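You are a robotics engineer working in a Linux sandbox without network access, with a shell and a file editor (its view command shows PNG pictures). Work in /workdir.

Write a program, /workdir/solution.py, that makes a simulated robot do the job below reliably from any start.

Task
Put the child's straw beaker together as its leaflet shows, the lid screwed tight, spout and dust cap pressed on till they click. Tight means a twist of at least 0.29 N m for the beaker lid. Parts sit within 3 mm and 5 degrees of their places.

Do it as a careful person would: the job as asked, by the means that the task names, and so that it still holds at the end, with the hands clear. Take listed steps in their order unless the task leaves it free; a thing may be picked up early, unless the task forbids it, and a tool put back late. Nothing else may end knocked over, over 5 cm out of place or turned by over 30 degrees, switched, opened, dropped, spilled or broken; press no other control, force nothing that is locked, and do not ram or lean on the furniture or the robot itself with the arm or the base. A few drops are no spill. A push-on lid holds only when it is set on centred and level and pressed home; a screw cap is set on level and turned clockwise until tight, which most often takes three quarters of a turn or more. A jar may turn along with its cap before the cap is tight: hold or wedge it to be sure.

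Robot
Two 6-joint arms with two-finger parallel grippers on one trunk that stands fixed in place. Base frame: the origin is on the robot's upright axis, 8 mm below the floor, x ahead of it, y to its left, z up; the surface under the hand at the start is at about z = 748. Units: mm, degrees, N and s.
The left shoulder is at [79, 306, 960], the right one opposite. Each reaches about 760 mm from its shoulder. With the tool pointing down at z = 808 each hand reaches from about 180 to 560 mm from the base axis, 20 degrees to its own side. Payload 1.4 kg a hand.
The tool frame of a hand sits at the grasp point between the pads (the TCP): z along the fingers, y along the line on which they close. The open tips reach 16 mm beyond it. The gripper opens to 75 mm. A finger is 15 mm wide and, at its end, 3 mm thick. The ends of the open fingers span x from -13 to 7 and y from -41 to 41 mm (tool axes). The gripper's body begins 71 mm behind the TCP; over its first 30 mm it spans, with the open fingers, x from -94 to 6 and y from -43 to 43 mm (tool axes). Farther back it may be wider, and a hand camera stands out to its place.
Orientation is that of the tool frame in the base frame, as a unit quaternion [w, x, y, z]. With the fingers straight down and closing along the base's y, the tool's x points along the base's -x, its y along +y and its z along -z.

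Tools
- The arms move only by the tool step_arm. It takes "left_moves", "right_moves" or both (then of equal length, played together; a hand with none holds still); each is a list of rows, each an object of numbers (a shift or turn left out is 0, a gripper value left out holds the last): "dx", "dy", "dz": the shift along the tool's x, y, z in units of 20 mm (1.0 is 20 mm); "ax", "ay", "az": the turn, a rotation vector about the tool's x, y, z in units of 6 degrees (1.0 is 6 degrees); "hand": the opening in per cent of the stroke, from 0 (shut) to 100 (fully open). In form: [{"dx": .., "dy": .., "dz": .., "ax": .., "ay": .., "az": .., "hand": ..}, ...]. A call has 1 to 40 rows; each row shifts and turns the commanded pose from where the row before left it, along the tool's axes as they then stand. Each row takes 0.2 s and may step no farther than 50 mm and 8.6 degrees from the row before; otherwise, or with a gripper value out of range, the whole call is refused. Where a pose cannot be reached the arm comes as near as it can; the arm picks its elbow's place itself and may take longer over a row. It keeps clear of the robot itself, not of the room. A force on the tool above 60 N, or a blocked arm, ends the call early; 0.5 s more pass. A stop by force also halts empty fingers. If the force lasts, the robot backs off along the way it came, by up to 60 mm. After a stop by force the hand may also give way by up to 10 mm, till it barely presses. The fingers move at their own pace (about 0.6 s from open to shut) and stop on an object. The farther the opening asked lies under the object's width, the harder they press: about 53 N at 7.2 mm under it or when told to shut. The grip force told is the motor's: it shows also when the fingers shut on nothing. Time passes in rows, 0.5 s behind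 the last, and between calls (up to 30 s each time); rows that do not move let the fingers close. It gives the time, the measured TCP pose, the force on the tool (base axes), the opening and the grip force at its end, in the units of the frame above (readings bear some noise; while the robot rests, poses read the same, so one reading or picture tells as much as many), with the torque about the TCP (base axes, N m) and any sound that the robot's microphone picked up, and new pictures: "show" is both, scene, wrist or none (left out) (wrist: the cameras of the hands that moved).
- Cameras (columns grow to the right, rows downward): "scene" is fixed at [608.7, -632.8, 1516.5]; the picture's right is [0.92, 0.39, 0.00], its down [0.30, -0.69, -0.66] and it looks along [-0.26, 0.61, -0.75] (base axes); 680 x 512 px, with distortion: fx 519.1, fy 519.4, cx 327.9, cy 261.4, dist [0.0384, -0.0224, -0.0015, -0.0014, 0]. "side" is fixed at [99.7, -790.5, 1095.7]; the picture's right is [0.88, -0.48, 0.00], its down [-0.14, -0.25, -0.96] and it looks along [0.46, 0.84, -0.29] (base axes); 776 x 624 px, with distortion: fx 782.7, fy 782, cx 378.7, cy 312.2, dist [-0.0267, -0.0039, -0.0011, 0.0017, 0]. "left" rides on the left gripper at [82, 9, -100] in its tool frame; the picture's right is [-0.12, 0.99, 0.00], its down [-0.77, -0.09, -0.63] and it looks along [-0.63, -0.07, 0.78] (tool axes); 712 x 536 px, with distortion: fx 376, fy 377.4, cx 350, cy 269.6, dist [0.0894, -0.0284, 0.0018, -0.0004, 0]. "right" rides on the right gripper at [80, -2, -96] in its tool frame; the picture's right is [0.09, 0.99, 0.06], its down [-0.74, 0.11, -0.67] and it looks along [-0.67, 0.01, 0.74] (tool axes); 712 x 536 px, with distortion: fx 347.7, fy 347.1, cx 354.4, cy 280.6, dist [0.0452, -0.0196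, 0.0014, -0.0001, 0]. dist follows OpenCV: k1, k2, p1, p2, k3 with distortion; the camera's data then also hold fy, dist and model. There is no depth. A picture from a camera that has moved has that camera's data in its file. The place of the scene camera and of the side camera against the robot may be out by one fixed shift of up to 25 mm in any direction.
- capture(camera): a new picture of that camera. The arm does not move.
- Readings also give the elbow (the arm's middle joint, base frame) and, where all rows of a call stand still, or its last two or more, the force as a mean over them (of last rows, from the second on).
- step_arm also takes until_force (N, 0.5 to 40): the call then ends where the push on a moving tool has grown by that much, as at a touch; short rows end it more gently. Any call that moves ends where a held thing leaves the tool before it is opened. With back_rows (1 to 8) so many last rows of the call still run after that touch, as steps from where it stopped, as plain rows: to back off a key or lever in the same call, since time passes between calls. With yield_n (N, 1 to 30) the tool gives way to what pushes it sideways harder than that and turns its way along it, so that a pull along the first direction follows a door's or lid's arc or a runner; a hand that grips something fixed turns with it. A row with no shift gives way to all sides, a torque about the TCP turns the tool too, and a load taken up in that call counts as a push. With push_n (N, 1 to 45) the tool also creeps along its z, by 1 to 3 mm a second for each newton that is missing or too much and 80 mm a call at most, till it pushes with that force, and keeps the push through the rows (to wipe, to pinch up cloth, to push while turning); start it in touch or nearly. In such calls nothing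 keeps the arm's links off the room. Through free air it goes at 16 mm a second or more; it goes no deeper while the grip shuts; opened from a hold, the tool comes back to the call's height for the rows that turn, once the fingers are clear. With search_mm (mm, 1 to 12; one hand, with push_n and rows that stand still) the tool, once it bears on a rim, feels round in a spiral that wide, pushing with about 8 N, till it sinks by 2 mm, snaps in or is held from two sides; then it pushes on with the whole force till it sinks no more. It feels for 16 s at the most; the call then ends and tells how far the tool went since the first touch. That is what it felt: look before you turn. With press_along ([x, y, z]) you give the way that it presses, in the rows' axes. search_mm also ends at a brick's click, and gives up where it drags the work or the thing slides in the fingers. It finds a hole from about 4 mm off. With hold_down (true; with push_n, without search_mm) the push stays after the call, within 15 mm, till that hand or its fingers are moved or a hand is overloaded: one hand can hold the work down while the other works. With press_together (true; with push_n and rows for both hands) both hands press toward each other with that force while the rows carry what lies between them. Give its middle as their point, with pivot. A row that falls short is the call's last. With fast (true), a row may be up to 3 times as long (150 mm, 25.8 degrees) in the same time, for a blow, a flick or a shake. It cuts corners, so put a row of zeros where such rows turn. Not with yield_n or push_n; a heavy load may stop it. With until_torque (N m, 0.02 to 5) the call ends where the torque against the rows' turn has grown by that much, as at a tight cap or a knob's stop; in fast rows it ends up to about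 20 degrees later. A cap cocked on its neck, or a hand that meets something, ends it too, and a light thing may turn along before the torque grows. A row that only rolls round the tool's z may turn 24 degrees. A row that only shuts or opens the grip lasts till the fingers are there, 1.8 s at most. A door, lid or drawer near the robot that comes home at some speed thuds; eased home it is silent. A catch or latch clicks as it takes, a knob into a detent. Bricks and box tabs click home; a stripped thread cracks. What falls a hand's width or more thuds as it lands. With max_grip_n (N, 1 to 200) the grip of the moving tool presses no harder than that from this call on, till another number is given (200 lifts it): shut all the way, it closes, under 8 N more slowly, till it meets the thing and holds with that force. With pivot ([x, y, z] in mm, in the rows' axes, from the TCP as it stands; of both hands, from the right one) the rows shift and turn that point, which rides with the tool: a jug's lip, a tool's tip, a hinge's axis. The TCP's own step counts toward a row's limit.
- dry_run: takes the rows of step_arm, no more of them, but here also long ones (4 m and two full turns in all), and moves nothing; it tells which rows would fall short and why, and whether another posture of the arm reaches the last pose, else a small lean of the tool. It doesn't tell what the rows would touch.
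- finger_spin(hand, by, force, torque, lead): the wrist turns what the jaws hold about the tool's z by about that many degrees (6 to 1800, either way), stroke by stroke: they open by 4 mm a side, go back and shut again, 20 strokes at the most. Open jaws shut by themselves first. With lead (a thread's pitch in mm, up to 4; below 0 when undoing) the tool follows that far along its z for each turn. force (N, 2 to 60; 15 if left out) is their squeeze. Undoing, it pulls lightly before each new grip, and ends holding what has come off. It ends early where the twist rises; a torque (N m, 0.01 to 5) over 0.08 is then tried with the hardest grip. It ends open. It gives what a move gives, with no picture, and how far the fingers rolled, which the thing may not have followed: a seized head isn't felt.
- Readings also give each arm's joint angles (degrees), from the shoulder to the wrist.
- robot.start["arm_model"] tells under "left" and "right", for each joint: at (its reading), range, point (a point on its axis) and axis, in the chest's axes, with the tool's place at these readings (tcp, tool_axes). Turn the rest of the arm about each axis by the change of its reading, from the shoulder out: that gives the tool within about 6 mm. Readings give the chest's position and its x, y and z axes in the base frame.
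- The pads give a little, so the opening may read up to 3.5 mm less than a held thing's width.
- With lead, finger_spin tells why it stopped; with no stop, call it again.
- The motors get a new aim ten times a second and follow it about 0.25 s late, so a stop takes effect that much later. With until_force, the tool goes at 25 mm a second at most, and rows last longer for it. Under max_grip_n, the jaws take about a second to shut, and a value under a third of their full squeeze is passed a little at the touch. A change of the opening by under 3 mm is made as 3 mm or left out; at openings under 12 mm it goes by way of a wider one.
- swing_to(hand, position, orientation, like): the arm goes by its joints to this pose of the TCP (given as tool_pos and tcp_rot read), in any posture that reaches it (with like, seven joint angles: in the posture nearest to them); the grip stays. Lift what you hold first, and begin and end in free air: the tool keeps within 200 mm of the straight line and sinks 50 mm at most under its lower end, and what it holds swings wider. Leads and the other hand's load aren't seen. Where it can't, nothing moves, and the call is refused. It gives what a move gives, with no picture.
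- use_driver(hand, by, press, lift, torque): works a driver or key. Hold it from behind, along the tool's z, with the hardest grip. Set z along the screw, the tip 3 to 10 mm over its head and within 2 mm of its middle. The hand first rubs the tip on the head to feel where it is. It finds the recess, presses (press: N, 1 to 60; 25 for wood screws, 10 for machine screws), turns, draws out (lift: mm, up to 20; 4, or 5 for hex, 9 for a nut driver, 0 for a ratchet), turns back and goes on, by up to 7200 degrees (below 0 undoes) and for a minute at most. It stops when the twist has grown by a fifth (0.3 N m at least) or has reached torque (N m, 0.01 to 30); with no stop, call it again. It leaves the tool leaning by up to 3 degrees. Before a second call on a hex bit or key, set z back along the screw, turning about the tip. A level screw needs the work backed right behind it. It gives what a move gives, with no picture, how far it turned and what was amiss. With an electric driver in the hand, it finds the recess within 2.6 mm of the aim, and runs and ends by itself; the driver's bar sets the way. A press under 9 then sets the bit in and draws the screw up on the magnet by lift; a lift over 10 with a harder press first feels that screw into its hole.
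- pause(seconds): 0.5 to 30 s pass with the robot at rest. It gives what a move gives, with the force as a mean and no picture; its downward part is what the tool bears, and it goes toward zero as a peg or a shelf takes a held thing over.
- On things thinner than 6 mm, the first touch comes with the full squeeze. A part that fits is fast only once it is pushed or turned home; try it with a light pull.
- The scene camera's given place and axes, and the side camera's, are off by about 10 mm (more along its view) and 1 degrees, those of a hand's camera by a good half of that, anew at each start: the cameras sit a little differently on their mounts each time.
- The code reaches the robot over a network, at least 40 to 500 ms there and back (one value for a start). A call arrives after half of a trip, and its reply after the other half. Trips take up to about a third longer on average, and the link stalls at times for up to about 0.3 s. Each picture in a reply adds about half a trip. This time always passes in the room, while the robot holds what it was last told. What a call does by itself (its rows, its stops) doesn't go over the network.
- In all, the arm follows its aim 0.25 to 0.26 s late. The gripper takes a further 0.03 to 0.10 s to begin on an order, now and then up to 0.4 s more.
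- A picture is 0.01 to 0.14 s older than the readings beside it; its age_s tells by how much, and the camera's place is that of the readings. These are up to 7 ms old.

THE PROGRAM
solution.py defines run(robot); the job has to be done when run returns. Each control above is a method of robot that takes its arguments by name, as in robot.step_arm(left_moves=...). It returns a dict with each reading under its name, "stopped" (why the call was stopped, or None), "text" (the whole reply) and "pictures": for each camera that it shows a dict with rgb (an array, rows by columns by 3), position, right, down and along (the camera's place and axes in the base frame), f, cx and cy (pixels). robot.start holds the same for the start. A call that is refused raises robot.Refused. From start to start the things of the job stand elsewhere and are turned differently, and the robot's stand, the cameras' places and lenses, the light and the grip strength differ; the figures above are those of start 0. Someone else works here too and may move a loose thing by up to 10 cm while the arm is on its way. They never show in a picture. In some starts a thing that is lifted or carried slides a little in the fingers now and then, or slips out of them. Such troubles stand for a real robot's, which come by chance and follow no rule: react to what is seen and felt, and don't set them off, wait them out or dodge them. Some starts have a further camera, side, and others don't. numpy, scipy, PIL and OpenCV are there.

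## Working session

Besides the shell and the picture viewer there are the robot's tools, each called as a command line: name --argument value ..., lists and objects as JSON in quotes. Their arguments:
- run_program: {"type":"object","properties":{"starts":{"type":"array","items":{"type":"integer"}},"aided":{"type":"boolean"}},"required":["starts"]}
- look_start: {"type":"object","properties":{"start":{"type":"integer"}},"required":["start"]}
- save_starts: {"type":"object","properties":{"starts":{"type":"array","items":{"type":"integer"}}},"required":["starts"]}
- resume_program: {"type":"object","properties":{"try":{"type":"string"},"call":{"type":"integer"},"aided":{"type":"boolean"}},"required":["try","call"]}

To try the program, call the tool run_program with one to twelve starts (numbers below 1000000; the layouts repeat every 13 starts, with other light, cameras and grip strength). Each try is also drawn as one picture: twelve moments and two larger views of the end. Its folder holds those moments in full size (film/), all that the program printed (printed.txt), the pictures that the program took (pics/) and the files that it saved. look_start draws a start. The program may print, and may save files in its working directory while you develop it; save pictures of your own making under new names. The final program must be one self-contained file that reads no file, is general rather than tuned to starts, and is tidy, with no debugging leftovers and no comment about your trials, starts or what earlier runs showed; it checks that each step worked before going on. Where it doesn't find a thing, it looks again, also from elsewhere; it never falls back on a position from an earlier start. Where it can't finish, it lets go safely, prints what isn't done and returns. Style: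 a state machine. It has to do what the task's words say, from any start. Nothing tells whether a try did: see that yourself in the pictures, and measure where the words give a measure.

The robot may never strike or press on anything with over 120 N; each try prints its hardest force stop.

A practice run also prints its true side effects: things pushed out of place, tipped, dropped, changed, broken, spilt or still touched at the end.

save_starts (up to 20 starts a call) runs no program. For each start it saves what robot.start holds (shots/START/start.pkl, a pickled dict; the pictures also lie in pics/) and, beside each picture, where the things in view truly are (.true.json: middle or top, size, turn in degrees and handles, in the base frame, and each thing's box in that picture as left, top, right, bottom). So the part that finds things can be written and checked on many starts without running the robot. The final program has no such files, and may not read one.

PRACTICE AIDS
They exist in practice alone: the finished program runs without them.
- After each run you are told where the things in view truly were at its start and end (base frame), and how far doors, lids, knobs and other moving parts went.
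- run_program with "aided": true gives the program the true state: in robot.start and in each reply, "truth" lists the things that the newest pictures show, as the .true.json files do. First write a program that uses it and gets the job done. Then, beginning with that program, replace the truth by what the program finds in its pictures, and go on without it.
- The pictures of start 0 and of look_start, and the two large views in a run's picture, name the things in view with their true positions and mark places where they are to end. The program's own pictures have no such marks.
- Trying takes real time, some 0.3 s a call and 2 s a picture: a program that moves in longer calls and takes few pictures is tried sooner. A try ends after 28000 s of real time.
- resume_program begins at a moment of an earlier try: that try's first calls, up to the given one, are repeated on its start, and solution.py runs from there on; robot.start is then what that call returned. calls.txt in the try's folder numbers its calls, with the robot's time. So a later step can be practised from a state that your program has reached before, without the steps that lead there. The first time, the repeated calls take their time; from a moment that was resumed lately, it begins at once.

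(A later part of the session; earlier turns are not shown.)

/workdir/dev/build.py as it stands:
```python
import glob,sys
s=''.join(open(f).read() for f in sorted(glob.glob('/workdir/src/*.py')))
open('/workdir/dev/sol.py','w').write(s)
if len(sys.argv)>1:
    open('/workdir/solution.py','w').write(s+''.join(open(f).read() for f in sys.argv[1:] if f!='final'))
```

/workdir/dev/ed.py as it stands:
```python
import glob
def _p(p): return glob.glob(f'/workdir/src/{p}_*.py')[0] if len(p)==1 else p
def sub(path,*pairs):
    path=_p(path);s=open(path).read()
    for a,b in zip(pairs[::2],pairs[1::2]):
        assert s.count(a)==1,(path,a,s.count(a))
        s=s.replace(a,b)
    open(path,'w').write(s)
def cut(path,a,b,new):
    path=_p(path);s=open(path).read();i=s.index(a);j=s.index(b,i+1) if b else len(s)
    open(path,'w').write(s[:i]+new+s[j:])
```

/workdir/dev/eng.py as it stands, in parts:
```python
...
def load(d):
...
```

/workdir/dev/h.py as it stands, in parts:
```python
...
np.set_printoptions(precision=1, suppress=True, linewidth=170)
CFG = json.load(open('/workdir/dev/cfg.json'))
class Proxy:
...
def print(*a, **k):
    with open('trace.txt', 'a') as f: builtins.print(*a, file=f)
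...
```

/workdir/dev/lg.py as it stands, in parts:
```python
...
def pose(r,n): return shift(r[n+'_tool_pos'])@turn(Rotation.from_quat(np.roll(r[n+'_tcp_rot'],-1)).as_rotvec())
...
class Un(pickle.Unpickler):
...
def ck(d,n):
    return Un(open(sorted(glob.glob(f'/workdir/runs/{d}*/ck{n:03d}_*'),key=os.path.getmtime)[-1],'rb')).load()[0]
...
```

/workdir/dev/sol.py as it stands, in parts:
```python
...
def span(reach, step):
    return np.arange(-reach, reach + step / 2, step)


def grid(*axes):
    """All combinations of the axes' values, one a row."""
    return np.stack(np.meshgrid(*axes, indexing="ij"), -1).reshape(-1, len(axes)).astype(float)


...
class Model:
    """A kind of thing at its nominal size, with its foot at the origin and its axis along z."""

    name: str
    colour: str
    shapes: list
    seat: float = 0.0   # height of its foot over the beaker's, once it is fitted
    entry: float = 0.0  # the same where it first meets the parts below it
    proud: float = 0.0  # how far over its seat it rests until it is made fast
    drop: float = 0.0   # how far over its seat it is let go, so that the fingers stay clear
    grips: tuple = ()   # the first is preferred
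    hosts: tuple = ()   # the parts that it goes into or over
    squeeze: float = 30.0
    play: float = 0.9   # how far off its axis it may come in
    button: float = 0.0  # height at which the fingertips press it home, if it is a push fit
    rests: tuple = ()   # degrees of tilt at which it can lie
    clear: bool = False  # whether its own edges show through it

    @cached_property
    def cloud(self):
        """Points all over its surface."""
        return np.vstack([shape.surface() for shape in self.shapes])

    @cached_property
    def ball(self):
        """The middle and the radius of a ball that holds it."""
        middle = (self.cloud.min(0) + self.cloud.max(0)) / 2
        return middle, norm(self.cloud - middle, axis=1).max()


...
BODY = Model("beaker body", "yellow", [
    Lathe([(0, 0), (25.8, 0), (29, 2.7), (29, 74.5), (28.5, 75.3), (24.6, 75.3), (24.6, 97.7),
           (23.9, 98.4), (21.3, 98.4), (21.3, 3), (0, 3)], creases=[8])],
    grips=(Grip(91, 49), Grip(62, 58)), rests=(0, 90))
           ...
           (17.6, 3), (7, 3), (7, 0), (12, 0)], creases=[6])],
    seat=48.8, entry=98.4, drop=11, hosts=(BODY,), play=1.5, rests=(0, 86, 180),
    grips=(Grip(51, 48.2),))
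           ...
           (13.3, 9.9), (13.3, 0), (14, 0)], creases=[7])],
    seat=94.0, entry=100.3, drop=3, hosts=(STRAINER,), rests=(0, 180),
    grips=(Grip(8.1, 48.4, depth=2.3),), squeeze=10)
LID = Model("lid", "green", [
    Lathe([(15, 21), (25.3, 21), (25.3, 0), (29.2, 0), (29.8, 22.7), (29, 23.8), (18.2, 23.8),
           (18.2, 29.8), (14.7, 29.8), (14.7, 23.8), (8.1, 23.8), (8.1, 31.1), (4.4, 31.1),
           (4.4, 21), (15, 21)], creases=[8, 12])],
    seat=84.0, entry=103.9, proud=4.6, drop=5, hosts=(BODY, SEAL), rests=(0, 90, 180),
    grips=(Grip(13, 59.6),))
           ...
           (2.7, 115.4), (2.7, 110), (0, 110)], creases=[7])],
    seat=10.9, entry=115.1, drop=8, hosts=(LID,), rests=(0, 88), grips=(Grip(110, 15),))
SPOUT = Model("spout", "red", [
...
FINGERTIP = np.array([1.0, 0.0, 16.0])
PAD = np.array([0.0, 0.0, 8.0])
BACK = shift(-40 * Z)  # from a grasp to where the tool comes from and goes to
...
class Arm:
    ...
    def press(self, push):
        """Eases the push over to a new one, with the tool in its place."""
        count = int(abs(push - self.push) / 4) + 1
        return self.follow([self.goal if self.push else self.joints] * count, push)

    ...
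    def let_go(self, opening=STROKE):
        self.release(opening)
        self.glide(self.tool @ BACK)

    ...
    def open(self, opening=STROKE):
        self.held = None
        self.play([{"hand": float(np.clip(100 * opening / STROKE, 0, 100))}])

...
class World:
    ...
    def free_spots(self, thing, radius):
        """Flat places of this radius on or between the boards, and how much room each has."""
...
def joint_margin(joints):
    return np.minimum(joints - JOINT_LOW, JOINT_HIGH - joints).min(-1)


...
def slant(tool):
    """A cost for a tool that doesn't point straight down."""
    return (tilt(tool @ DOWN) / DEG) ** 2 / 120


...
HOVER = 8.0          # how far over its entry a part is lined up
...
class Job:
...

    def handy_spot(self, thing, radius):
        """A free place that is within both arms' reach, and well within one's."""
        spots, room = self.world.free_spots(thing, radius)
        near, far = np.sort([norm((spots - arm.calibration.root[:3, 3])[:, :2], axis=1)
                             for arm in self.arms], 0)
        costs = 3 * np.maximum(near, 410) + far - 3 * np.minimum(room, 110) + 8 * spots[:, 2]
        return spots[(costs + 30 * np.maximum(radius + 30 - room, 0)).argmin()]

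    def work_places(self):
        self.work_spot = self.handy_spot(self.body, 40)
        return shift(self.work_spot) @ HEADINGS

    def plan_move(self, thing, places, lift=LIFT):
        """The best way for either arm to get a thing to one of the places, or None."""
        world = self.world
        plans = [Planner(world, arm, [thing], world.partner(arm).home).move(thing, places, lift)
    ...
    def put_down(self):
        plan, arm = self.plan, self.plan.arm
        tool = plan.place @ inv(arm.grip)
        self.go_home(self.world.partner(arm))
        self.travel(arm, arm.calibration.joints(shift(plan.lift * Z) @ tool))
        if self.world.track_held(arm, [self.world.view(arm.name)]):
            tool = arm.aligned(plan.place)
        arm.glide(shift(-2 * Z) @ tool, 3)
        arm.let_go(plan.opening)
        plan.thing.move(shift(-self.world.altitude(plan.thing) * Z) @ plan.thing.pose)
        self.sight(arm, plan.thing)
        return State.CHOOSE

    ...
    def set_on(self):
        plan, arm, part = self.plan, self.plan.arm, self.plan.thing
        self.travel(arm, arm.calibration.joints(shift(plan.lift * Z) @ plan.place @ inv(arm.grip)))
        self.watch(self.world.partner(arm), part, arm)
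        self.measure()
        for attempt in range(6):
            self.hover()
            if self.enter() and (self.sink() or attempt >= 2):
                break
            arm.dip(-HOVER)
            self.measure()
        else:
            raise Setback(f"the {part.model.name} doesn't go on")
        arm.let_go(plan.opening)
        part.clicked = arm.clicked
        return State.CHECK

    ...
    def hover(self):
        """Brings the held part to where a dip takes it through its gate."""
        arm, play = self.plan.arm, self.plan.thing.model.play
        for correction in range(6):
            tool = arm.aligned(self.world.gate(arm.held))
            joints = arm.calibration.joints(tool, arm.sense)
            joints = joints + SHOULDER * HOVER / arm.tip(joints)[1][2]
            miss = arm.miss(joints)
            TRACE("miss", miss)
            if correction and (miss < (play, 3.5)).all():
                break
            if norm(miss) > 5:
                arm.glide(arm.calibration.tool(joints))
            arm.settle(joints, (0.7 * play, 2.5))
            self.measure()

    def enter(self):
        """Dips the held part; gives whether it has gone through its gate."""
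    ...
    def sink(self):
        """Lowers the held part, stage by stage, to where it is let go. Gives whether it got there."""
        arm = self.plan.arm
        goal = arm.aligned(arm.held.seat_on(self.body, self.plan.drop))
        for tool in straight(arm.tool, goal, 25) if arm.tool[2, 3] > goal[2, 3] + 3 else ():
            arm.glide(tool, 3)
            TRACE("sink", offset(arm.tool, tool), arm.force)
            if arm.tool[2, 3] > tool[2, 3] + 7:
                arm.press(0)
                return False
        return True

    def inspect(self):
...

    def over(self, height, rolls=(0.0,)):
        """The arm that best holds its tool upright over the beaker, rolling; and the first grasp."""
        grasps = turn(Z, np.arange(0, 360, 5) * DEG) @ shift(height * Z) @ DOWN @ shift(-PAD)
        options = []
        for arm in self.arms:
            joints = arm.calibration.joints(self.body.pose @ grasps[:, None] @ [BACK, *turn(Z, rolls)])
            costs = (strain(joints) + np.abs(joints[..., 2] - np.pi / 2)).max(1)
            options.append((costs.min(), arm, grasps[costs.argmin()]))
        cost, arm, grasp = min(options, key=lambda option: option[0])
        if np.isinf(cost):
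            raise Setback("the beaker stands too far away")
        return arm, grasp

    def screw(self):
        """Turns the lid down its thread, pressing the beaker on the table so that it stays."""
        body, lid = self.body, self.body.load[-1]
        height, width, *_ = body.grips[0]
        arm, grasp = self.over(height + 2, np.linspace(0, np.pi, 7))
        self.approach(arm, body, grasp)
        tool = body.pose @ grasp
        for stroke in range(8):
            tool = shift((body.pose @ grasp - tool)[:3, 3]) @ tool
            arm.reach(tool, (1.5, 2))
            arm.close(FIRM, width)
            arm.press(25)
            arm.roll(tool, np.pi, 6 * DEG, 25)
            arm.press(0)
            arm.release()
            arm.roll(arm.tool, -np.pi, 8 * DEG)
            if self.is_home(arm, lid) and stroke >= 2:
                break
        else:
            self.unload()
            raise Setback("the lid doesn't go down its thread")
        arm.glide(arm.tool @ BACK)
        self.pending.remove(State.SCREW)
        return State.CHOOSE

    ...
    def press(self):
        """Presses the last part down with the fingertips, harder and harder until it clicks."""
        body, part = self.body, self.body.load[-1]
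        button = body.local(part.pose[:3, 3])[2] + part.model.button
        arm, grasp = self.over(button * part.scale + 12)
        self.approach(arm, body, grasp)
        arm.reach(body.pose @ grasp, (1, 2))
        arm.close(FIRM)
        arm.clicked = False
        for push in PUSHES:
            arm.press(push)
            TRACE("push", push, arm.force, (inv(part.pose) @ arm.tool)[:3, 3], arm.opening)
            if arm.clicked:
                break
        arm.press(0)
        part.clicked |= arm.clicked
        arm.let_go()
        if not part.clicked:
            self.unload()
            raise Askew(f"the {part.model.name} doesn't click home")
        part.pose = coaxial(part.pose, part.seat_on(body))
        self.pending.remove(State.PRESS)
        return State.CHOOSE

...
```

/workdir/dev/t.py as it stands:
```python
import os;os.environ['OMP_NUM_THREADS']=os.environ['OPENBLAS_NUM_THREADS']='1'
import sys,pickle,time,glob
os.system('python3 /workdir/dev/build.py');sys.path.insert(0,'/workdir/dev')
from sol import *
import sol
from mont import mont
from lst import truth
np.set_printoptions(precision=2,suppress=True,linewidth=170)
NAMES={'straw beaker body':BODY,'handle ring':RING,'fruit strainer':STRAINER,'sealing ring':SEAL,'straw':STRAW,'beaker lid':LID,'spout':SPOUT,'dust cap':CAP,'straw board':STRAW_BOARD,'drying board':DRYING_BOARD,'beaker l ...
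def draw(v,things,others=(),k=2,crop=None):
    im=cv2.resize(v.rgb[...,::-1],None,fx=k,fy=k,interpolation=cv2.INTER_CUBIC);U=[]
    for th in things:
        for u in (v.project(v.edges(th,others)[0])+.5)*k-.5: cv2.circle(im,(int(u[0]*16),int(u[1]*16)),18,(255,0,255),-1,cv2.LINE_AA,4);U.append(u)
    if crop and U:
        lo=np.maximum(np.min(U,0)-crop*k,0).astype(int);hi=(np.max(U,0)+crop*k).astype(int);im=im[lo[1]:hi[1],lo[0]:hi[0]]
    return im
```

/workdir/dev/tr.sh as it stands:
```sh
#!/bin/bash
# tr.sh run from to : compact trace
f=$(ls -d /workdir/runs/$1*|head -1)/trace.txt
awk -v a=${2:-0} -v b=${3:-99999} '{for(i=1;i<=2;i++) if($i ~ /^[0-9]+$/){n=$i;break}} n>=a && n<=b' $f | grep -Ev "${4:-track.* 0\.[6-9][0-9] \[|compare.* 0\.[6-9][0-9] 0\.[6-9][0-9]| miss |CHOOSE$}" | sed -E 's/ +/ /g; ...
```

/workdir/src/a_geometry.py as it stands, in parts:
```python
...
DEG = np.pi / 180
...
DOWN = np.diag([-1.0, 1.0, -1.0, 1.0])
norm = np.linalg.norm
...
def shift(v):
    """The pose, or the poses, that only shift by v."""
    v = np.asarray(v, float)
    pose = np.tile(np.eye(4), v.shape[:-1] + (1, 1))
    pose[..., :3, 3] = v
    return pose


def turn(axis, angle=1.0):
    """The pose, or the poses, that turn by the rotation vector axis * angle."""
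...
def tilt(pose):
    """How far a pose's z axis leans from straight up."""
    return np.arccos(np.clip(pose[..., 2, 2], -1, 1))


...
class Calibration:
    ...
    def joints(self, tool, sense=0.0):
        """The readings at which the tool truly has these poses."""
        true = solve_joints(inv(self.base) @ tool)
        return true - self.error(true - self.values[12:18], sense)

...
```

```bash
cd /workdir && dev/tr.sh 028_start11 105 160; dev/tr.sh 028_start12 60 600 'track.* 0\.[5-9][0-9] \[|compare.* 0\.[6-9][0-9] 0\.[6-9][0-9]| miss |CHOOSE$'
```

```text
== 108 CHECK; 110 seated [-0.3 -0.3 -0. ] [-0.8 -0.8];
== 110 PICK fruit strainer left cost 12 pitch 10 open 73 [-24. 48. 81. 58. -2. -7.]; 118 grasp [1. -0.1 -0.6 0. -0.1 -0.3]; 119 width 45.6 46.65;
== 121 SET_ON; 127 rel [-1.2 -1. 21.6] [-0.1 0.2]; 132 rel [1.9 1.3 6.3] [-1. 0.]; 135 rel [-0.2 1.1 -3.9] [0.4 -0.3]; 136 sink [-0.1 -0.2 2.1 -0.3 -0.1 -0. ] [-4.1 1.7 -0.8]; 137 sink [-1.2 -4.6 7.9 -1.9 0.6 -0.2] [2.7 -2. 2.2]; 141 rel [-1. 3.1 -27.4] [3.7 -8.1]; 147 track body 0.42 [11.7 14. -3.2 0.3 -1.2 1.7]; 147 track body 0.17 [0. 0. 0. 0. 0. 0.]; 147 track fruit strainer 0.41 [0. 0. 0.1 0.1 -0.1 -0.3]; 147 track fruit strainer 0.41 [0. -0. 0. -0. -0. -0.4]; 147 compare fruit strainer 0.52 0.09 ;
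SETBACK 147 SET_ON (1): the isn't seen where it should be;
== 147 RECOVER; 155 track fruit strainer 0.56 [0.3 0.1 -0.3 0.1 -0.2 0.1];
== 155 SURVEY; found body 0.35 (([395.4, -69.6, 737.2]), 3); found sealing ring 0.81 (([430.7, 84.6, 751.8]), 1); found lid 0.82 (([382.6, -459.6, 743.8]), 0); found spout 0.81 (([573.4, -394.7, 754.3]), 88); found dust cap 0.62 (([319.9, -222.1, 736.1]), 0); found straw 0.75 (([509.4, -432.4, 743.9]), 0);
 63 grasp [0.1 -0.6 0.9 -0. 0.2 0.1]; 64 width 45.2 46.94;
== 66 PUT_DOWN;
== 75 PICK handle ring left cost 28 pitch 40 open 75 [-11. 63. 55. 24. 1. -5.]; 86 grasp [1. -0.2 -0.4 0.1 0.1 0. ]; 87 width 58.4 59.01;
== 89 SET_ON; 94 track handle ring 0.46 [-0.7 1.4 0.4 -0.3 -1.3 -0.6]; 94 track handle ring 0.47 [0. 0.2 0. 0. -0.1 0.1]; 94 compare handle ring 0.52 0.72 ; 94 rel [3. 2.1 68.4] [-1.8 0. ]; 100 track handle ring 0.47 [0.2 -0.1 0.2 -0.3 -0.3 0.8]; 100 rel [0.9 -2.4 6.7] [-0.7 1.3]; 103 rel [-1.2 0.3 -3.6] [-0. 0.5]; 104 sink [0.2 1.7 -1.5 0.5 0. 0.1] [-2.1 2.4 0. ];
== 108 CHECK; 110 seated [0.5 0.8 0.6] [-0.2 -0.4];
== 110 PICK fruit strainer left cost 15 pitch 20 open 72 [-3. 38. 95. 25. 2. -13.]; 119 grasp [-0.3 -0.3 -0.7 0.2 0. 0. ]; 120 width 45.2 46.17;
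== 122 SET_ON; 127 track fruit strainer 0.49 [-0.8 2.1 0.3 2.4 0.7 0. ]; 127 compare fruit strainer 0.49 0.72 ; 127 rel [-2.7 4.2 17.7] [1. -2.8]; 131 rel [0.1 -1. 8.3] [-1.3 0.9]; 134 rel [-1.8 0.9 -3.1] [0. -0.2]; 135 sink [3.7 -4. 12.5 -1.2 -1.3 0.1] [2.2 -1.7 4.6]; 139 rel [-1.8 -2.1 2. ] [6.5 -3. ]; 143 rel [1.4 -2.4 8.8] [-0.8 0.9]; 146 rel [0.2 -0.7 -3.1] [0.1 -0.1]; 147 sink [-0.5 0.7 -0.8 0.1 0. 0.1] [-0.8 1. -2.1]; 148 sink [-1. 0.7 -2. 0. -0. 0. ] [-1.9 1.9 -0.3];
== 152 CHECK; 154 seated [0.9 -1.2 0. ] [1. 0.4];
== 154 PICK sealing ring left cost 10 pitch 10 open 72 [-23. 48. 84. 38. -1. -17.]; 161 grasp [1.1 -1.2 -0.1 0. 0. 0. ]; 162 width 45.2 46.36;
== 164 SET_ON; 169 rel [-2.8 2.9 26.1] [-0.2 -0.3]; 175 rel [1.3 -2. 6.7] [-1.1 0. ]; 180 rel [2.1 -2.4 10. ] [-0.9 1.6]; 183 rel [1.2 -1.3 -0.1] [-2.1 3.1]; 186 rel [1.9 -2.2 0.5] [-1.8 3.9]; 189 rel [2.8 -3.2 6.5] [-2.4 4.7]; ! 193 {'stopped in row 4 (left hand)': 'the held thing left the tool; the commanded pose is now the measured one'};
SETBACK 193 SET_ON (2): the left arm stopped: stopped in row 4 (left hand): the held thing left the tool; the commanded pose is now the measured one;
== 193 RECOVER;
== 203 SURVEY; found body 0.74 (([395.4, -92.3, 737.3]), 0); found sealing ring 0.8 (([360.8, -49.7, 738.1]), 1); found lid 0.78 (([370.3, -366.8, 745. ]), 0); found spout 0.82 (([424.4, -299.1, 756.2]), 90); found dust cap 0.59 (([454.5, -481.7, 736.8]), 1); found straw 0.72 (([520.1, -373.5, 744.8]), 0);
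== 257 PICK sealing ring right cost 16 pitch 10 open 72 [49. 52. 83. 50. -8. -54.]; 263 grasp [0.6 0.8 -0.7 -0.1 -0.1 0.2]; 264 width 44.4 46.36;
== 267 SET_ON; 272 rel [-1.7 0.6 21.4] [-0.6 0.7]; 277 rel [2.3 2.6 8.4] [-0.8 -0.7]; 280 rel [-1. -0.1 -4.3] [1.6 1.8];
== 284 CHECK; 286 seated [0.3 -1.1 0.4] [-0.2 -0.4];
== 286 PICK lid right cost 15 pitch 0 open 75 [-10. 37. 109. 34. -1. -15.]; 293 grasp [1.8 0.1 0.4 -0.4 0. 0.1]; 294 width 55.6 57.09;
== 296 SET_ON; 302 rel [-0.8 -1.8 19.2] [0. 0.3]; 318 rel [1.9 2.1 7.4] [-1.2 -0.6]; 321 rel [-0.6 -0. -0.8] [-0. 0.3]; 324 rel [-1.4 -1.1 -3.5] [0.4 0.6]; 325 sink [-0.5 -0.5 -0.3 -0.2 0.1 -0.1] [-0.5 -0.5 1. ];
== 329 CHECK; 331 seated [0. 0.2 4. ] [0.4 -0.3];
== 331 SCREW; 338 width 56.0 57.09; 346 compare lid 0.67 ; 346 seated [0.5 0. 2.9] [0.1 0.1]; 348 width 56.0 57.09; 356 compare lid 0.68 ; 356 seated [0.4 -0.1 1.7] [-0. 0.]; 360 width 55.6 57.09; 368 compare lid 0.69 ; 368 seated [0.4 0. 0.2] [0.1 0.1];
== 369 TIGHTEN; 376 grasp [0.8 0.7 0.7 0. 0. -0. ]; 377 width 56.0 57.09; 390 width 53.2 57.09; 393 twists [0.0, 0.27, 0.5, 0.81];
== 401 PUT_DOWN;
== 410 PICK straw right cost 15 pitch 10 open 40 [-9. 49. 62. 59. -2. 7.]; 420 grasp [0.4 -0.6 0.3 -0.1 0.1 0. ]; 421 width 13.2 14.37;
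== 424 SET_ON; 429 rel [3.4 -0.8 20.9] [-0.6 0.5]; 434 rel [2.5 -1.9 9. ] [-1.1 0.9]; 437 rel [-0.3 0.9 -3.7] [0.2 -0.5]; 438 sink [0.3 -0.6 0.1 0.2 -0.1 0. ] [-1.7 -0.1 -1.1]; 439 sink [-0.2 -0.6 -0.4 -0.1 -0.1 -0.2] [2.1 2.1 0.5]; 440 sink [-1. -1.2 0.6 -0.1 -0.2 -0.1] [0.3 0.7 -0.1]; 441 sink [-0.6 -0.8 -0.1 0.1 -0.2 -0. ] [-0.9 -1.6 0. ];
== 445 CHECK; 447 compare straw 0.58 0.72 ; 447 seated [0. -0. 0.5] [0.3 -0.3];
== 447 PICK spout right cost 75 pitch 50 open 49 [-15. 36. 114. 27. 40. -84.]; 457 grasp [-0. 0. -0.9 0.1 -0.2 -0.1]; 458 width 21.6 22.8;
== 460 SET_ON; 466 rel [-4.1 0.7 23. ] [7.1 3.3]; 472 rel [1. 0.1 5.5] [0. 1.5]; 475 rel [1.2 -2. 7.9] [-1.2 0.8]; 478 rel [-0.2 1.7 -4.1] [-0. -1.4]; 479 sink [-1.2 -0.2 -0.3 0.1 0.3 -0.2] [0.5 -0.8 -1. ];
== 483 CHECK; 485 seated [-0.3 -0. 0.6] [0. 0.2];
== 485 PRESS; 494 width 8.4 None; ! 495 {'heard': 'snap'}; 495 push 12 [0.7 0.7 10.7] [-1.2 0. 42.4] 8.4;
== 500 PICK dust cap right cost 2 pitch 0 open 68 [-26. 56. 68. 54. -2. 13.]; 506 grasp [0.9 -0.3 0.2 -0.3 0. 0.1]; 507 width 40.8 42.15;
== 509 SET_ON; 514 rel [-0.8 2. 54.9] [0. -0.1]; 518 rel [1. -1.6 7.1] [-0.5 0.2]; 521 rel [-0.3 0.2 -3.9] [0.2 -1.2];
== 525 CHECK; 527 compare dust cap 0.59 0.70 ; 527 seated [-0.7 -0.2 1.2] [-0.3 -0.3];
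== 527 PRESS; 534 width 0.0 None; 535 push 12 [-0.4 -0.2 8.2] [-3.5 2.5 61. ] 0.0; 536 push 20 [-0.7 -0.5 17.4] [-3.6 2.7 59.5] 0.0; ! 537 {'heard': 'snap'}; 537 push 28 [0.4 -0.2 25. ] [-5. 4.4 55.8] 0.0;
== 542 LEAVE;
== 545 END;END 545 cpu=274 [];
```

View /workdir/runs/028_start12/film.png

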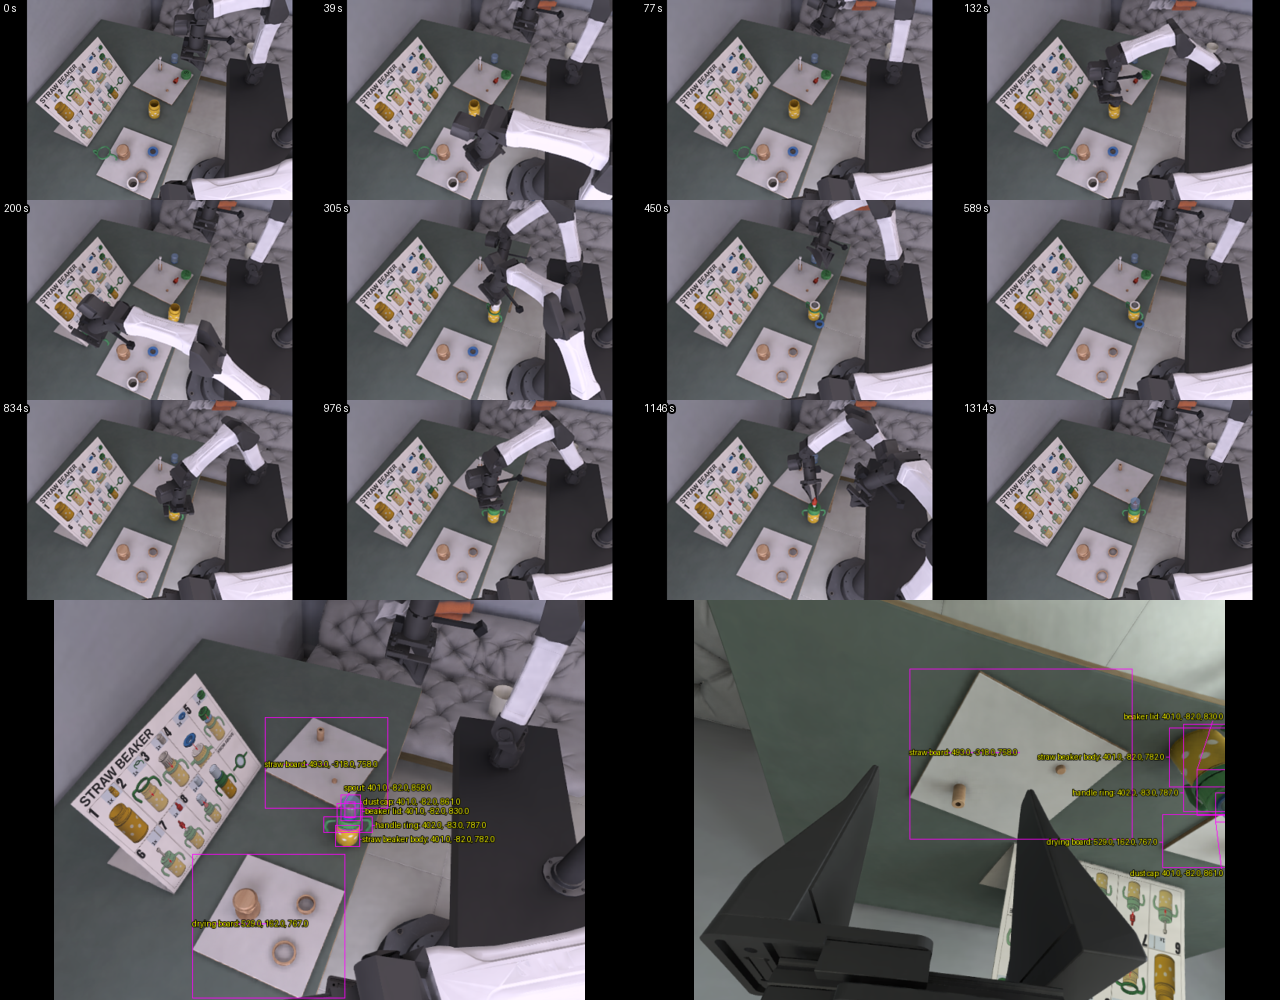

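```bash
cd /workdir && cat > /tmp/e.py <<'EOF'
import sys; sys.path.insert(0,'/workdir/dev')
from ed import *
sub('b','''    entry: float = 0.0  # the same where it first meets the parts below it
''','''    entry: float = 0.0  # the same where it has to pass into or over the parts below it
    taper: float = 0.0  # how far its tapered end leads the way there
''',
'seat=48.8, entry=98.4, drop=11, hosts=(BODY,), play=1.5,','seat=48.8, entry=95.0, taper=3.4, drop=30, hosts=(BODY,),',
'seat=94.0, entry=100.3, drop=3','seat=94.0, entry=99.3, taper=1, drop=3',
'seat=10.9, entry=115.1, drop=8, hosts=(LID,), rests=(0, 88), grips','seat=10.9, entry=114.1, taper=1, drop=8, hosts=(LID,), rests=(0, 88),\n    grips')
sub('g','''        arm, play = self.plan.arm, self.plan.thing.model.play
''','''        arm, model = self.plan.arm, self.plan.thing.model
''','SHOULDER * HOVER / arm','SHOULDER * (HOVER + model.taper) / arm',
'(miss < (play, 3.5))','(miss < (model.play, 3.5))','(0.7 * play, 2.5)','(0.7 * model.play, 2.5)',
'''            if self.enter() and (self.sink() or attempt >= 2):
''','''            if self.enter():
''',
'''        arm.let_go(plan.opening)
        part.clicked''','''        self.sink()
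        arm.let_go(plan.opening)
        part.clicked''',
'''to where it is let go. Gives whether it got there."""''','''to where it is let go, or until it binds."""''',
'''                arm.press(0)
                return False
        return True
''','''                arm.press(0)
                break
''')
EOF
python3 /tmp/e.py; echo '{"setbacks":3}' > dev/cfg.json; python3 dev/build.py dev/h.py
```

```text
(no output)
```

run_program --starts '[11,13,14,15,16,18]'

```text
start 11: the program ran to its end; ended at 963 s after 426 calls; force stops 0; side effects: none; picture: runs/029_start11/film.png
truly, at the start (base frame, mm): straw beaker body middle [468.0, -88.0, 780.0], turned 2.0 degrees; handle ring middle [555.0, 246.0, 764.0], turned 142.0 degrees; fruit strainer middle [394.0, 143.0, 765.0], turned 78.0 degrees; sealing ring middle [439.0, 81.0, 753.0], turned -150.0 degrees; straw middle [515.0, -437.0, 796.0], turned -108.0 degrees; beaker lid middle [388.0, -464.0, 756.0], turned -158.0 degrees; spout middle [563.0, -388.0, 752.0], turned -127.0 degrees; dust cap middle [326.0, -226.0, 756.0], turned -117.0 degrees; straw board middle [482.0, -353.0, 756.0], turned -99.0 degrees; drying board middle [500.0, 136.0, 765.0], turned -93.0 degrees
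truly, at the end (base frame, mm): straw beaker body middle [392.0, -61.0, 780.0], turned -176.0 degrees; handle ring middle [391.0, -61.0, 786.0], turned -22.0 degrees; fruit strainer middle [392.0, -61.0, 805.0], turned -100.0 degrees; sealing ring middle [392.0, -61.0, 828.0], turned 25.0 degrees; straw middle [391.0, -61.0, 799.0], turned -55.0 degrees; beaker lid middle [392.0, -61.0, 829.0], turned -102.0 degrees; spout middle [392.0, -61.0, 857.0], turned -104.0 degrees; dust cap middle [392.0, -61.0, 860.0], turned 138.0 degrees; straw board middle [482.0, -353.0, 756.0], turned -99.0 degrees; drying board middle [499.0, 136.0, 765.0], turned -93.0 degrees
END 426 cpu=231 []

start 13: the program ran to its end; ended at 1111 s after 509 calls; force stops 0; side effects: none; picture: runs/029_start13/film.png
truly, at the start (base frame, mm): straw beaker body middle [475.0, -127.0, 796.0], turned 126.0 degrees; handle ring middle [658.0, 188.0, 780.0], turned -46.0 degrees; fruit strainer middle [485.0, 274.0, 781.0], turned -95.0 degrees; sealing ring middle [471.0, 101.0, 769.0], turned 69.0 degrees; straw middle [499.0, -405.0, 812.0], turned -123.0 degrees; beaker lid middle [545.0, -368.0, 772.0], turned 174.0 degrees; spout middle [363.0, -318.0, 768.0], turned -29.0 degrees; dust cap middle [276.0, -328.0, 772.0], turned 77.0 degrees; straw board middle [436.0, -343.0, 772.0], turned -100.0 degrees; drying board middle [534.0, 155.0, 782.0], turned -95.0 degrees
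truly, at the end (base frame, mm): straw beaker body middle [391.0, -62.0, 796.0], turned 41.0 degrees; handle ring middle [391.0, -63.0, 802.0], turned -170.0 degrees; fruit strainer middle [391.0, -63.0, 821.0], turned 104.0 degrees; sealing ring middle [391.0, -62.0, 845.0], turned -80.0 degrees; straw middle [390.0, -62.0, 816.0], turned -88.0 degrees; beaker lid middle [391.0, -62.0, 846.0], turned -11.0 degrees; spout middle [391.0, -62.0, 874.0], turned -97.0 degrees; dust cap middle [391.0, -62.0, 877.0], turned 80.0 degrees; straw board middle [436.0, -343.0, 772.0], turned -100.0 degrees; drying board middle [534.0, 155.0, 782.0], turned -95.0 degrees
END 509 cpu=262 []

start 14: the program ran to its end; ended at 1141 s after 467 calls; force stops 0; side effects: none; picture: runs/029_start14/film.png
truly, at the start (base frame, mm): straw beaker body middle [533.0, 94.0, 784.0], turned 95.0 degrees; handle ring middle [554.0, 323.0, 758.0], turned 165.0 degrees; fruit strainer middle [449.0, 391.0, 768.0], turned 0.0 degrees; sealing ring middle [390.0, 238.0, 755.0], turned 120.0 degrees; straw middle [575.0, -229.0, 801.0], turned 88.0 degrees; beaker lid middle [478.0, -265.0, 757.0], turned 87.0 degrees; spout middle [436.0, -444.0, 745.0], turned -76.0 degrees; dust cap middle [390.0, -270.0, 767.0], turned 41.0 degrees; drying board middle [451.0, 303.0, 768.0], turned -88.0 degrees; straw board middle [482.0, -197.0, 758.0], turned -80.0 degrees
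truly, at the end (base frame, mm): straw beaker body middle [357.0, 16.0, 784.0], turned -147.0 degrees; handle ring middle [357.0, 18.0, 790.0], turned -146.0 degrees; fruit strainer middle [358.0, 17.0, 811.0], turned 77.0 degrees; sealing ring middle [358.0, 17.0, 836.0], turned 64.0 degrees; straw middle [357.0, 16.0, 805.0], turned -101.0 degrees; beaker lid middle [357.0, 16.0, 837.0], turned -89.0 degrees; spout middle [357.0, 16.0, 868.0], turned 33.0 degrees; dust cap middle [357.0, 16.0, 871.0], turned 76.0 degrees; drying board middle [451.0, 303.0, 768.0], turned -88.0 degrees; straw board middle [482.0, -197.0, 758.0], turned -80.0 degrees
END 467 cpu=219 []

start 15: the program ran to its end; ended at 1392 s after 536 calls; force stops 0; side effects: none; picture: runs/029_start15/film.png
truly, at the start (base frame, mm): straw beaker body middle [494.0, -74.0, 786.0], turned 86.0 degrees; handle ring middle [589.0, 243.0, 770.0], turned -52.0 degrees; fruit strainer middle [434.0, 163.0, 771.0], turned 42.0 degrees; sealing ring middle [490.0, 72.0, 759.0], turned -101.0 degrees; straw middle [550.0, -395.0, 802.0], turned 61.0 degrees; beaker lid middle [361.0, -434.0, 758.0], turned -118.0 degrees; spout middle [579.0, -295.0, 758.0], turned -110.0 degrees; dust cap middle [375.0, -326.0, 770.0], turned -55.0 degrees; straw board middle [500.0, -352.0, 762.0], turned -77.0 degrees; drying board middle [545.0, 133.0, 772.0], turned -87.0 degrees
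truly, at the end (base frame, mm): straw beaker body middle [409.0, -82.0, 786.0], turned 26.0 degrees; handle ring middle [409.0, -82.0, 792.0], turned -34.0 degrees; fruit strainer middle [410.0, -82.0, 811.0], turned 14.0 degrees; sealing ring middle [409.0, -82.0, 835.0], turned -145.0 degrees; beaker lid middle [409.0, -82.0, 836.0], turned 164.0 degrees; spout middle [409.0, -82.0, 864.0], turned -79.0 degrees; dust cap middle [409.0, -82.0, 867.0], turned 59.0 degrees; straw board middle [500.0, -351.0, 762.0], turned -77.0 degrees
END 536 cpu=324 []

start 16: the program ran to its end; ended at 1128 s after 478 calls; force stops 0; side effects: none; picture: runs/029_start16/film.png
truly, at the start (base frame, mm): straw beaker body middle [489.0, -75.0, 781.0], turned -26.0 degrees; handle ring middle [586.0, 256.0, 769.0], turned -165.0 degrees; fruit strainer middle [498.0, 367.0, 755.0], turned 146.0 degrees; sealing ring middle [433.0, 144.0, 755.0], turned -70.0 degrees; straw middle [534.0, -358.0, 797.0], turned -160.0 degrees; beaker lid middle [346.0, -265.0, 757.0], turned 71.0 degrees; spout middle [600.0, -253.0, 746.0], turned -140.0 degrees; dust cap middle [578.0, -302.0, 766.0], turned -96.0 degrees; straw board middle [481.0, -335.0, 758.0], turned -77.0 degrees; drying board middle [503.0, 185.0, 767.0], turned -104.0 degrees
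truly, at the end (base frame, mm): straw beaker body middle [377.0, -48.0, 781.0], turned -32.0 degrees; handle ring middle [377.0, -48.0, 787.0], turned 124.0 degrees; fruit strainer middle [377.0, -47.0, 806.0], turned -142.0 degrees; sealing ring middle [377.0, -47.0, 829.0], turned 78.0 degrees; straw middle [377.0, -47.0, 801.0], turned -104.0 degrees; beaker lid middle [377.0, -48.0, 830.0], turned -137.0 degrees; spout middle [377.0, -48.0, 858.0], turned -110.0 degrees; dust cap middle [377.0, -48.0, 861.0], turned -64.0 degrees; straw board middle [481.0, -335.0, 758.0], turned -77.0 degrees; drying board middle [503.0, 185.0, 767.0], turned -104.0 degrees
END 478 cpu=212 []

start 18: the program ran to its end; ended at 951 s after 402 calls; force stops 0; side effects: none; picture: runs/029_start18/film.png
truly, at the start (base frame, mm): straw beaker body middle [507.0, 28.0, 793.0], turned 53.0 degrees; handle ring middle [610.0, 296.0, 767.0], turned -5.0 degrees; fruit strainer middle [398.0, 316.0, 776.0], turned -15.0 degrees; sealing ring middle [475.0, 143.0, 763.0], turned -30.0 degrees; straw middle [627.0, -317.0, 810.0], turned 20.0 degrees; beaker lid middle [443.0, -158.0, 766.0], turned 115.0 degrees; spout middle [585.0, -391.0, 762.0], turned 15.0 degrees; dust cap middle [458.0, -364.0, 775.0], turned 61.0 degrees; straw board middle [549.0, -277.0, 766.0], turned -85.0 degrees; drying board middle [528.0, 215.0, 777.0], turned -81.0 degrees
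truly, at the end (base frame, mm): straw beaker body middle [425.0, 15.0, 793.0], turned 35.0 degrees; handle ring middle [425.0, 15.0, 799.0], turned -90.0 degrees; straw middle [627.0, -317.0, 810.0], turned 20.0 degrees; beaker lid middle [425.0, 15.0, 852.0], turned 44.0 degrees; spout middle [585.0, -391.0, 762.0], turned 15.0 degrees; dust cap middle [458.0, -364.0, 775.0], turned 61.0 degrees; straw board middle [549.0, -277.0, 766.0], turned -85.0 degrees; drying board middle [528.0, 215.0, 777.0], turned -81.0 degrees
SETBACK 228 SCREW (4): the beaker stands too far away
SETBACK 290 SCREW (4): the beaker stands too far away
SETBACK 346 SCREW (4): the beaker stands too far away
SETBACK 402 SCREW (4): the beaker stands too far away
END 402 cpu=180 ["the lid isn't screwed down"]
```

```bash
cd /workdir; grep -n "JOINT_LOW\s*=\|JOINT_HIGH\s*=\|JOINT_LOW, JOINT_HIGH =" -A1 src/a_geometry.py; cat > dev/x.py <<'EOF'
from lg import *
j=ck('029_start18',228)
print(j.body.pose[:3,3],tilt(j.body.pose)/DEG,j.work_spot,j.world.table.height,j.world.table.scale)
for a in j.arms:
    print(a.name, a.calibration.root[:3,3])
    for h in (100,140,180,220):
        print(h,(a.calibration.joints(j.body.pose@shift(h*Z)@DOWN@shift(-PAD))/DEG).round())
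    for r in range(300,520,20):
        print(r,[round(float(joint_margin(a.calibration.joints(shift([60+r*.7,a.side*(300-r*.714),j.world.table.height+h])@turn(Z,-a.side*.8)@DOWN@shift(-PAD)))/DEG)) for h in (100,140,180,200,220)],end=' ')
    print()
spots,room=j.world.free_spots(j.body,40)
j0=ck('029_start18',[int(os.path.basename(f)[2:5]) for f in sorted(glob.glob('/workdir/runs/029_start18/ck*CHOOSE*'))][0])
spots,room=j0.world.free_spots(j0.body,40)
near,far=np.sort([norm((spots-a.calibration.root[:3,3])[:,:2],axis=1) for a in j.arms],0)
m=(near<470)&(far<560)
print(np.c_[spots,room,near,far][m].round()[:40])
EOF
cd dev && python3 x.py
```

```text
192:JOINT_LOW = DEG * np.array([-110, -25, 19, -83, -82, -113])
193:JOINT_HIGH = DEG * np.array([110, 112, 165, 84.5, 82, 113])
194-
[430.18  19.38 744.19] 0.22998110859918544 [436.    16.   743.15] 743.1525662252694 1.0507816628531883
left [ 60. 300. 960.]
100 [-34.  65.  35.  83.   0. -28.]
140 [-34.  71.  14.  99.   0. -28.]
180 [-34.  67.  14. 103.   0. -28.]
220 [-34.  63.  14. 106.   0. -28.]
300 [31, 23, 14, 10, 5] 320 [29, 21, 13, 8, 4] 340 [27, 19, 11, 6, 2] 360 [25, 17, 8, 4, -1] 380 [22, 14, 5, 0, -5] 400 [18, 10, 1, -4, -10] 420 [14, 6, -4, -11, -24] 440 [9, -1, -19, -21, -23] 460 [0, -14, -18, -20, -22] 480 [-9, -13, -17, -19, -21] 500 [-9, -13, -17, -18, -20] 
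right [  60. -300.  960.]
100 [39. 67. 30. 82. -2. 42.]
140 [39. 71. 14. 95. -2. 42.]
180 [39. 67. 14. 99. -2. 42.]
220 [ 39.  63.  14. 102.  -2.  42.]
300 [36, 28, 19, 14, 10] 320 [35, 26, 18, 13, 9] 340 [32, 24, 16, 11, 7] 360 [30, 22, 14, 9, 5] 380 [27, 20, 11, 6, 2] 400 [24, 16, 8, 3, -3] 420 [21, 13, 3, -2, -9] 440 [16, 8, -3, -12, -20] 460 [10, 0, -15, -17, -19] 480 [-3, -10, -14, -16, -18] 500 [-5, -9, -13, -15, -17] 
[[ 436.  -32.  743.   92.  462.  502.]
 [ 436.  -24.  743.  100.  466.  496.]
 [ 436.   24.  743.  104.  466.  496.]
 [ 444. -104.  743.   20.  431.  557.]
 [ 444.  -96.  743.   28.  435.  552.]
 [ 444.  -88.  743.   36.  439.  546.]
 [ 444.  -80.  743.   44.  443.  540.]
 [ 444.  -72.  743.   52.  447.  535.]
 [ 444.  -64.  743.   60.  451.  529.]
 [ 444.  -56.  743.   68.  455.  524.]
 [ 444.  -48.  743.   76.  459.  518.]
 [ 444.  -40.  743.   84.  464.  513.]
 [ 444.  -32.  743.   92.  468.  508.]
 [ 452.  -96.  743.   28.  442.  557.]
 [ 452.  -88.  743.   36.  446.  552.]
 [ 452.  -80.  743.   44.  450.  546.]
 [ 452.  -72.  743.   52.  453.  540.]
 [ 452.  -64.  743.   60.  458.  535.]
 [ 452.  -56.  743.   68.  462.  530.]
 [ 452.  -48.  743.   76.  466.  524.]
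 [ 460.  -88.  743.   36.  453.  557.]
 [ 460.  -80.  743.   44.  457.  552.]
 [ 460.  -72.  743.   52.  460.  546.]
 [ 460.  -64.  743.   60.  464.  541.]
 [ 460.  -56.  743.   68.  469.  535.]
 [ 468.  -80.  743.   46.  464.  558.]
 [ 468.  -72.  743.   54.  467.  552.]]
```

```bash
cd /workdir && cat > /tmp/e.py <<'EOF'
import sys; sys.path.insert(0,'/workdir/dev')
from ed import *
cut('g','    def handy_spot(','    def work_places(','''    def handy_spot(self, thing, radius):
        """A free place that is near both arms, and where one can hold its tool upright high up."""
        spots, room = self.world.free_spots(thing, radius)
        distances, margins = [], []
        for arm in self.arms:
            x, y, _ = (spots - arm.calibration.root[:3, 3]).T
            tools = shift(spots + 145 * Z) @ turn(Z, np.arctan2(y, x)) @ DOWN @ shift(-PAD)
            distances.append(np.hypot(x, y))
            margins.append(joint_margin(arm.calibration.joints(tools)) / DEG)
        costs = (np.max(distances, 0) + 8 * spots[:, 2] - 3 * np.minimum(room, 110)
                 + 30 * np.maximum(radius + 30 - room, 0)
                 + 12 * np.maximum(9 - np.max(margins, 0), 0) ** 2)
        return spots[costs.argmin()]

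''')
cut('g','    def over(','        options = []','''    def over(self, height, point=PAD, rolls=(0.0,), leans=(0.0,)):
        """The arm and the grasp that best put a point of the tool on the beaker's axis from above.

        The tool has to be able to take all the rolls from there, and may take one of the leans.
        """
        heading, lean = grid(np.arange(0, 360, 5) * DEG, leans).T
        grasps = turn(Z, heading) @ shift(height * Z) @ turn(Y, lean) @ DOWN @ shift(-point)
''')
sub('g','''np.abs(joints[..., 2] - np.pi / 2)).max(1)
''','''np.abs(joints[..., 2] - np.pi / 2)).max(1) + slant(grasps)
''','self.over(height + 2, np.linspace(0, np.pi, 7))','self.over(height + 2, rolls=np.linspace(0, np.pi, 7))',
'self.over(button * part.scale + 12)','self.over(button * part.scale + 4, FINGERTIP, leans=span(30, 10) * DEG)')
EOF
python3 /tmp/e.py; python3 dev/build.py; cat dev/pl.py; cat > dev/x.py <<'EOF'
from lg import *
for d in sorted(glob.glob('/workdir/runs/02[5-9]_*')):
    F=sorted(glob.glob(d+'/ck*CHOOSE*'))
    if not F or int(os.path.basename(F[0])[2:5])>70: continue
    j=Un(open(F[0],'rb')).load()[0]
    s=j.handy_spot(j.body,40)
    spots,room=j.world.free_spots(j.body,40)
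    i=norm(spots-s,axis=1).argmin()
    j.body.pose=shift(s);k=j.world.table.scale
    out=[]
    for a in ((99*k,PAD,np.linspace(0,np.pi,7)),(161*k+4,FINGERTIP,(0.,),span(30,10)*DEG)):
        try: arm,g=j.over(*a);out.append((arm.name,round(tilt(g@DOWN)/DEG),round(joint_margin(arm.calibration.joints(j.body.pose@g@BACK))/DEG)))
        except Setback: out.append(None)
    print(os.path.basename(d),s.round(),round(s[2]-j.world.table.height),round(room[i]),[round(norm((s-a.calibration.root[:3,3])[:2])) for a in j.arms],out)
EOF
cd dev && python3 x.py
```

```text
from lg import *
def job(s):
    w,V=pickle.load(open(f'/workdir/dev/w{s}.pk','rb'))
    for t in w.things: t.model=[m for m in NAMES.values() if m.name==t.model.name][0]
    j=Job.__new__(Job);j.world=w;j.arms=w.arms;j.body=w.body;j.plan=j.work_spot=None;j.pending=[];j.setbacks=Counter()
    for a in w.arms: a.joints=a.home=DEG*np.array([22*a.side,0,98,76,0,20*a.side]);a.opening=75;a.held=None
    return j
if __name__=='__main__':
  for s in sys.argv[1:]:
    j=job(s);w=j.world;out=[];t0=time.time()
    while j.loose:
        try: st=j.choose()
        except Setback as e: out.append(f'FAIL {j.loose[0].model.name}');p=j.loose[0];p.move(w.seat(p));j.accept(p);j.pending=[];continue
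        p=j.plan;on=p.lift!=LIFT;out.append(f"{p.thing.model.name.split()[0][:5]}{'' if on else p.place[:2,3].round()} {p.arm.name[0]} c{p.cost:.0f} p{tilt(p.grasp@DOWN)/DEG*np.sign(p.grasp[2,0]):.0f}")
        a=p.arm;a.held=p.thing
        if len(Planner(w,a).way_up(25))>1: out[-1]+=' aside'
        a.held=None
        p.thing.move(p.place)
        if on: p.thing.move(shift(-p.thing.model.drop*Z)@p.place);j.accept(p.thing);j.pending=[]
    print(s,round(time.time()-t0),'|'.join(out),flush=True)
025_start0 [404. -24. 751.] 0 116 [473, 441] [('right', 0, 17), ('right', 10, 11)]
025_start3 [388.   8. 736.] 0 118 [439, 450] [('left', 0, 18), ('left', 10, 12)]
025_start4 [436. -88. 742.] 0 176 [540, 432] [('right', 0, 19), ('right', 10, 12)]
025_start7 [364.  40. 745.] 0 127 [400, 456] [('left', 0, 18), ('left', 10, 12)]
027_start6 [356.   0. 738.] 0 130 [421, 421] [('right', 0, 18), ('right', 10, 12)]
027_start8 [388.  -8. 751.] 0 156 [450, 439] [('right', 0, 19), ('right', 10, 12)]
027_start9 [308. 112. 740.] 0 113 [311, 481] [('left', 0, 27), ('left', 0, 10)]
028_start11 [396. -48. 736.] 0 114 [484, 420] [('right', 0, 20), ('right', 10, 15)]
028_start12 [404. -48. 737.] 0 153 [489, 426] [('right', 0, 18), ('right', 10, 13)]
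029_start11 [396. -48. 736.] 0 114 [484, 420] [('right', 0, 20), ('right', 10, 15)]
029_start13 [404. -32. 749.] 0 123 [478, 436] [('right', 0, 18), ('right', 10, 12)]
029_start14 [364.   0. 735.] 0 147 [427, 427] [('right', 0, 18), ('right', 10, 10)]
029_start15 [412. -48. 741.] 0 115 [495, 433] [('right', 0, 20), ('right', 10, 12)]
029_start16 [388.   8. 737.] 0 117 [439, 450] [('left', 0, 18), ('left', 10, 12)]
029_start18 [ 460. -280.  752.] 8 57 [705, 400] [('right', 0, 10), ('right', 10, 11)]
```

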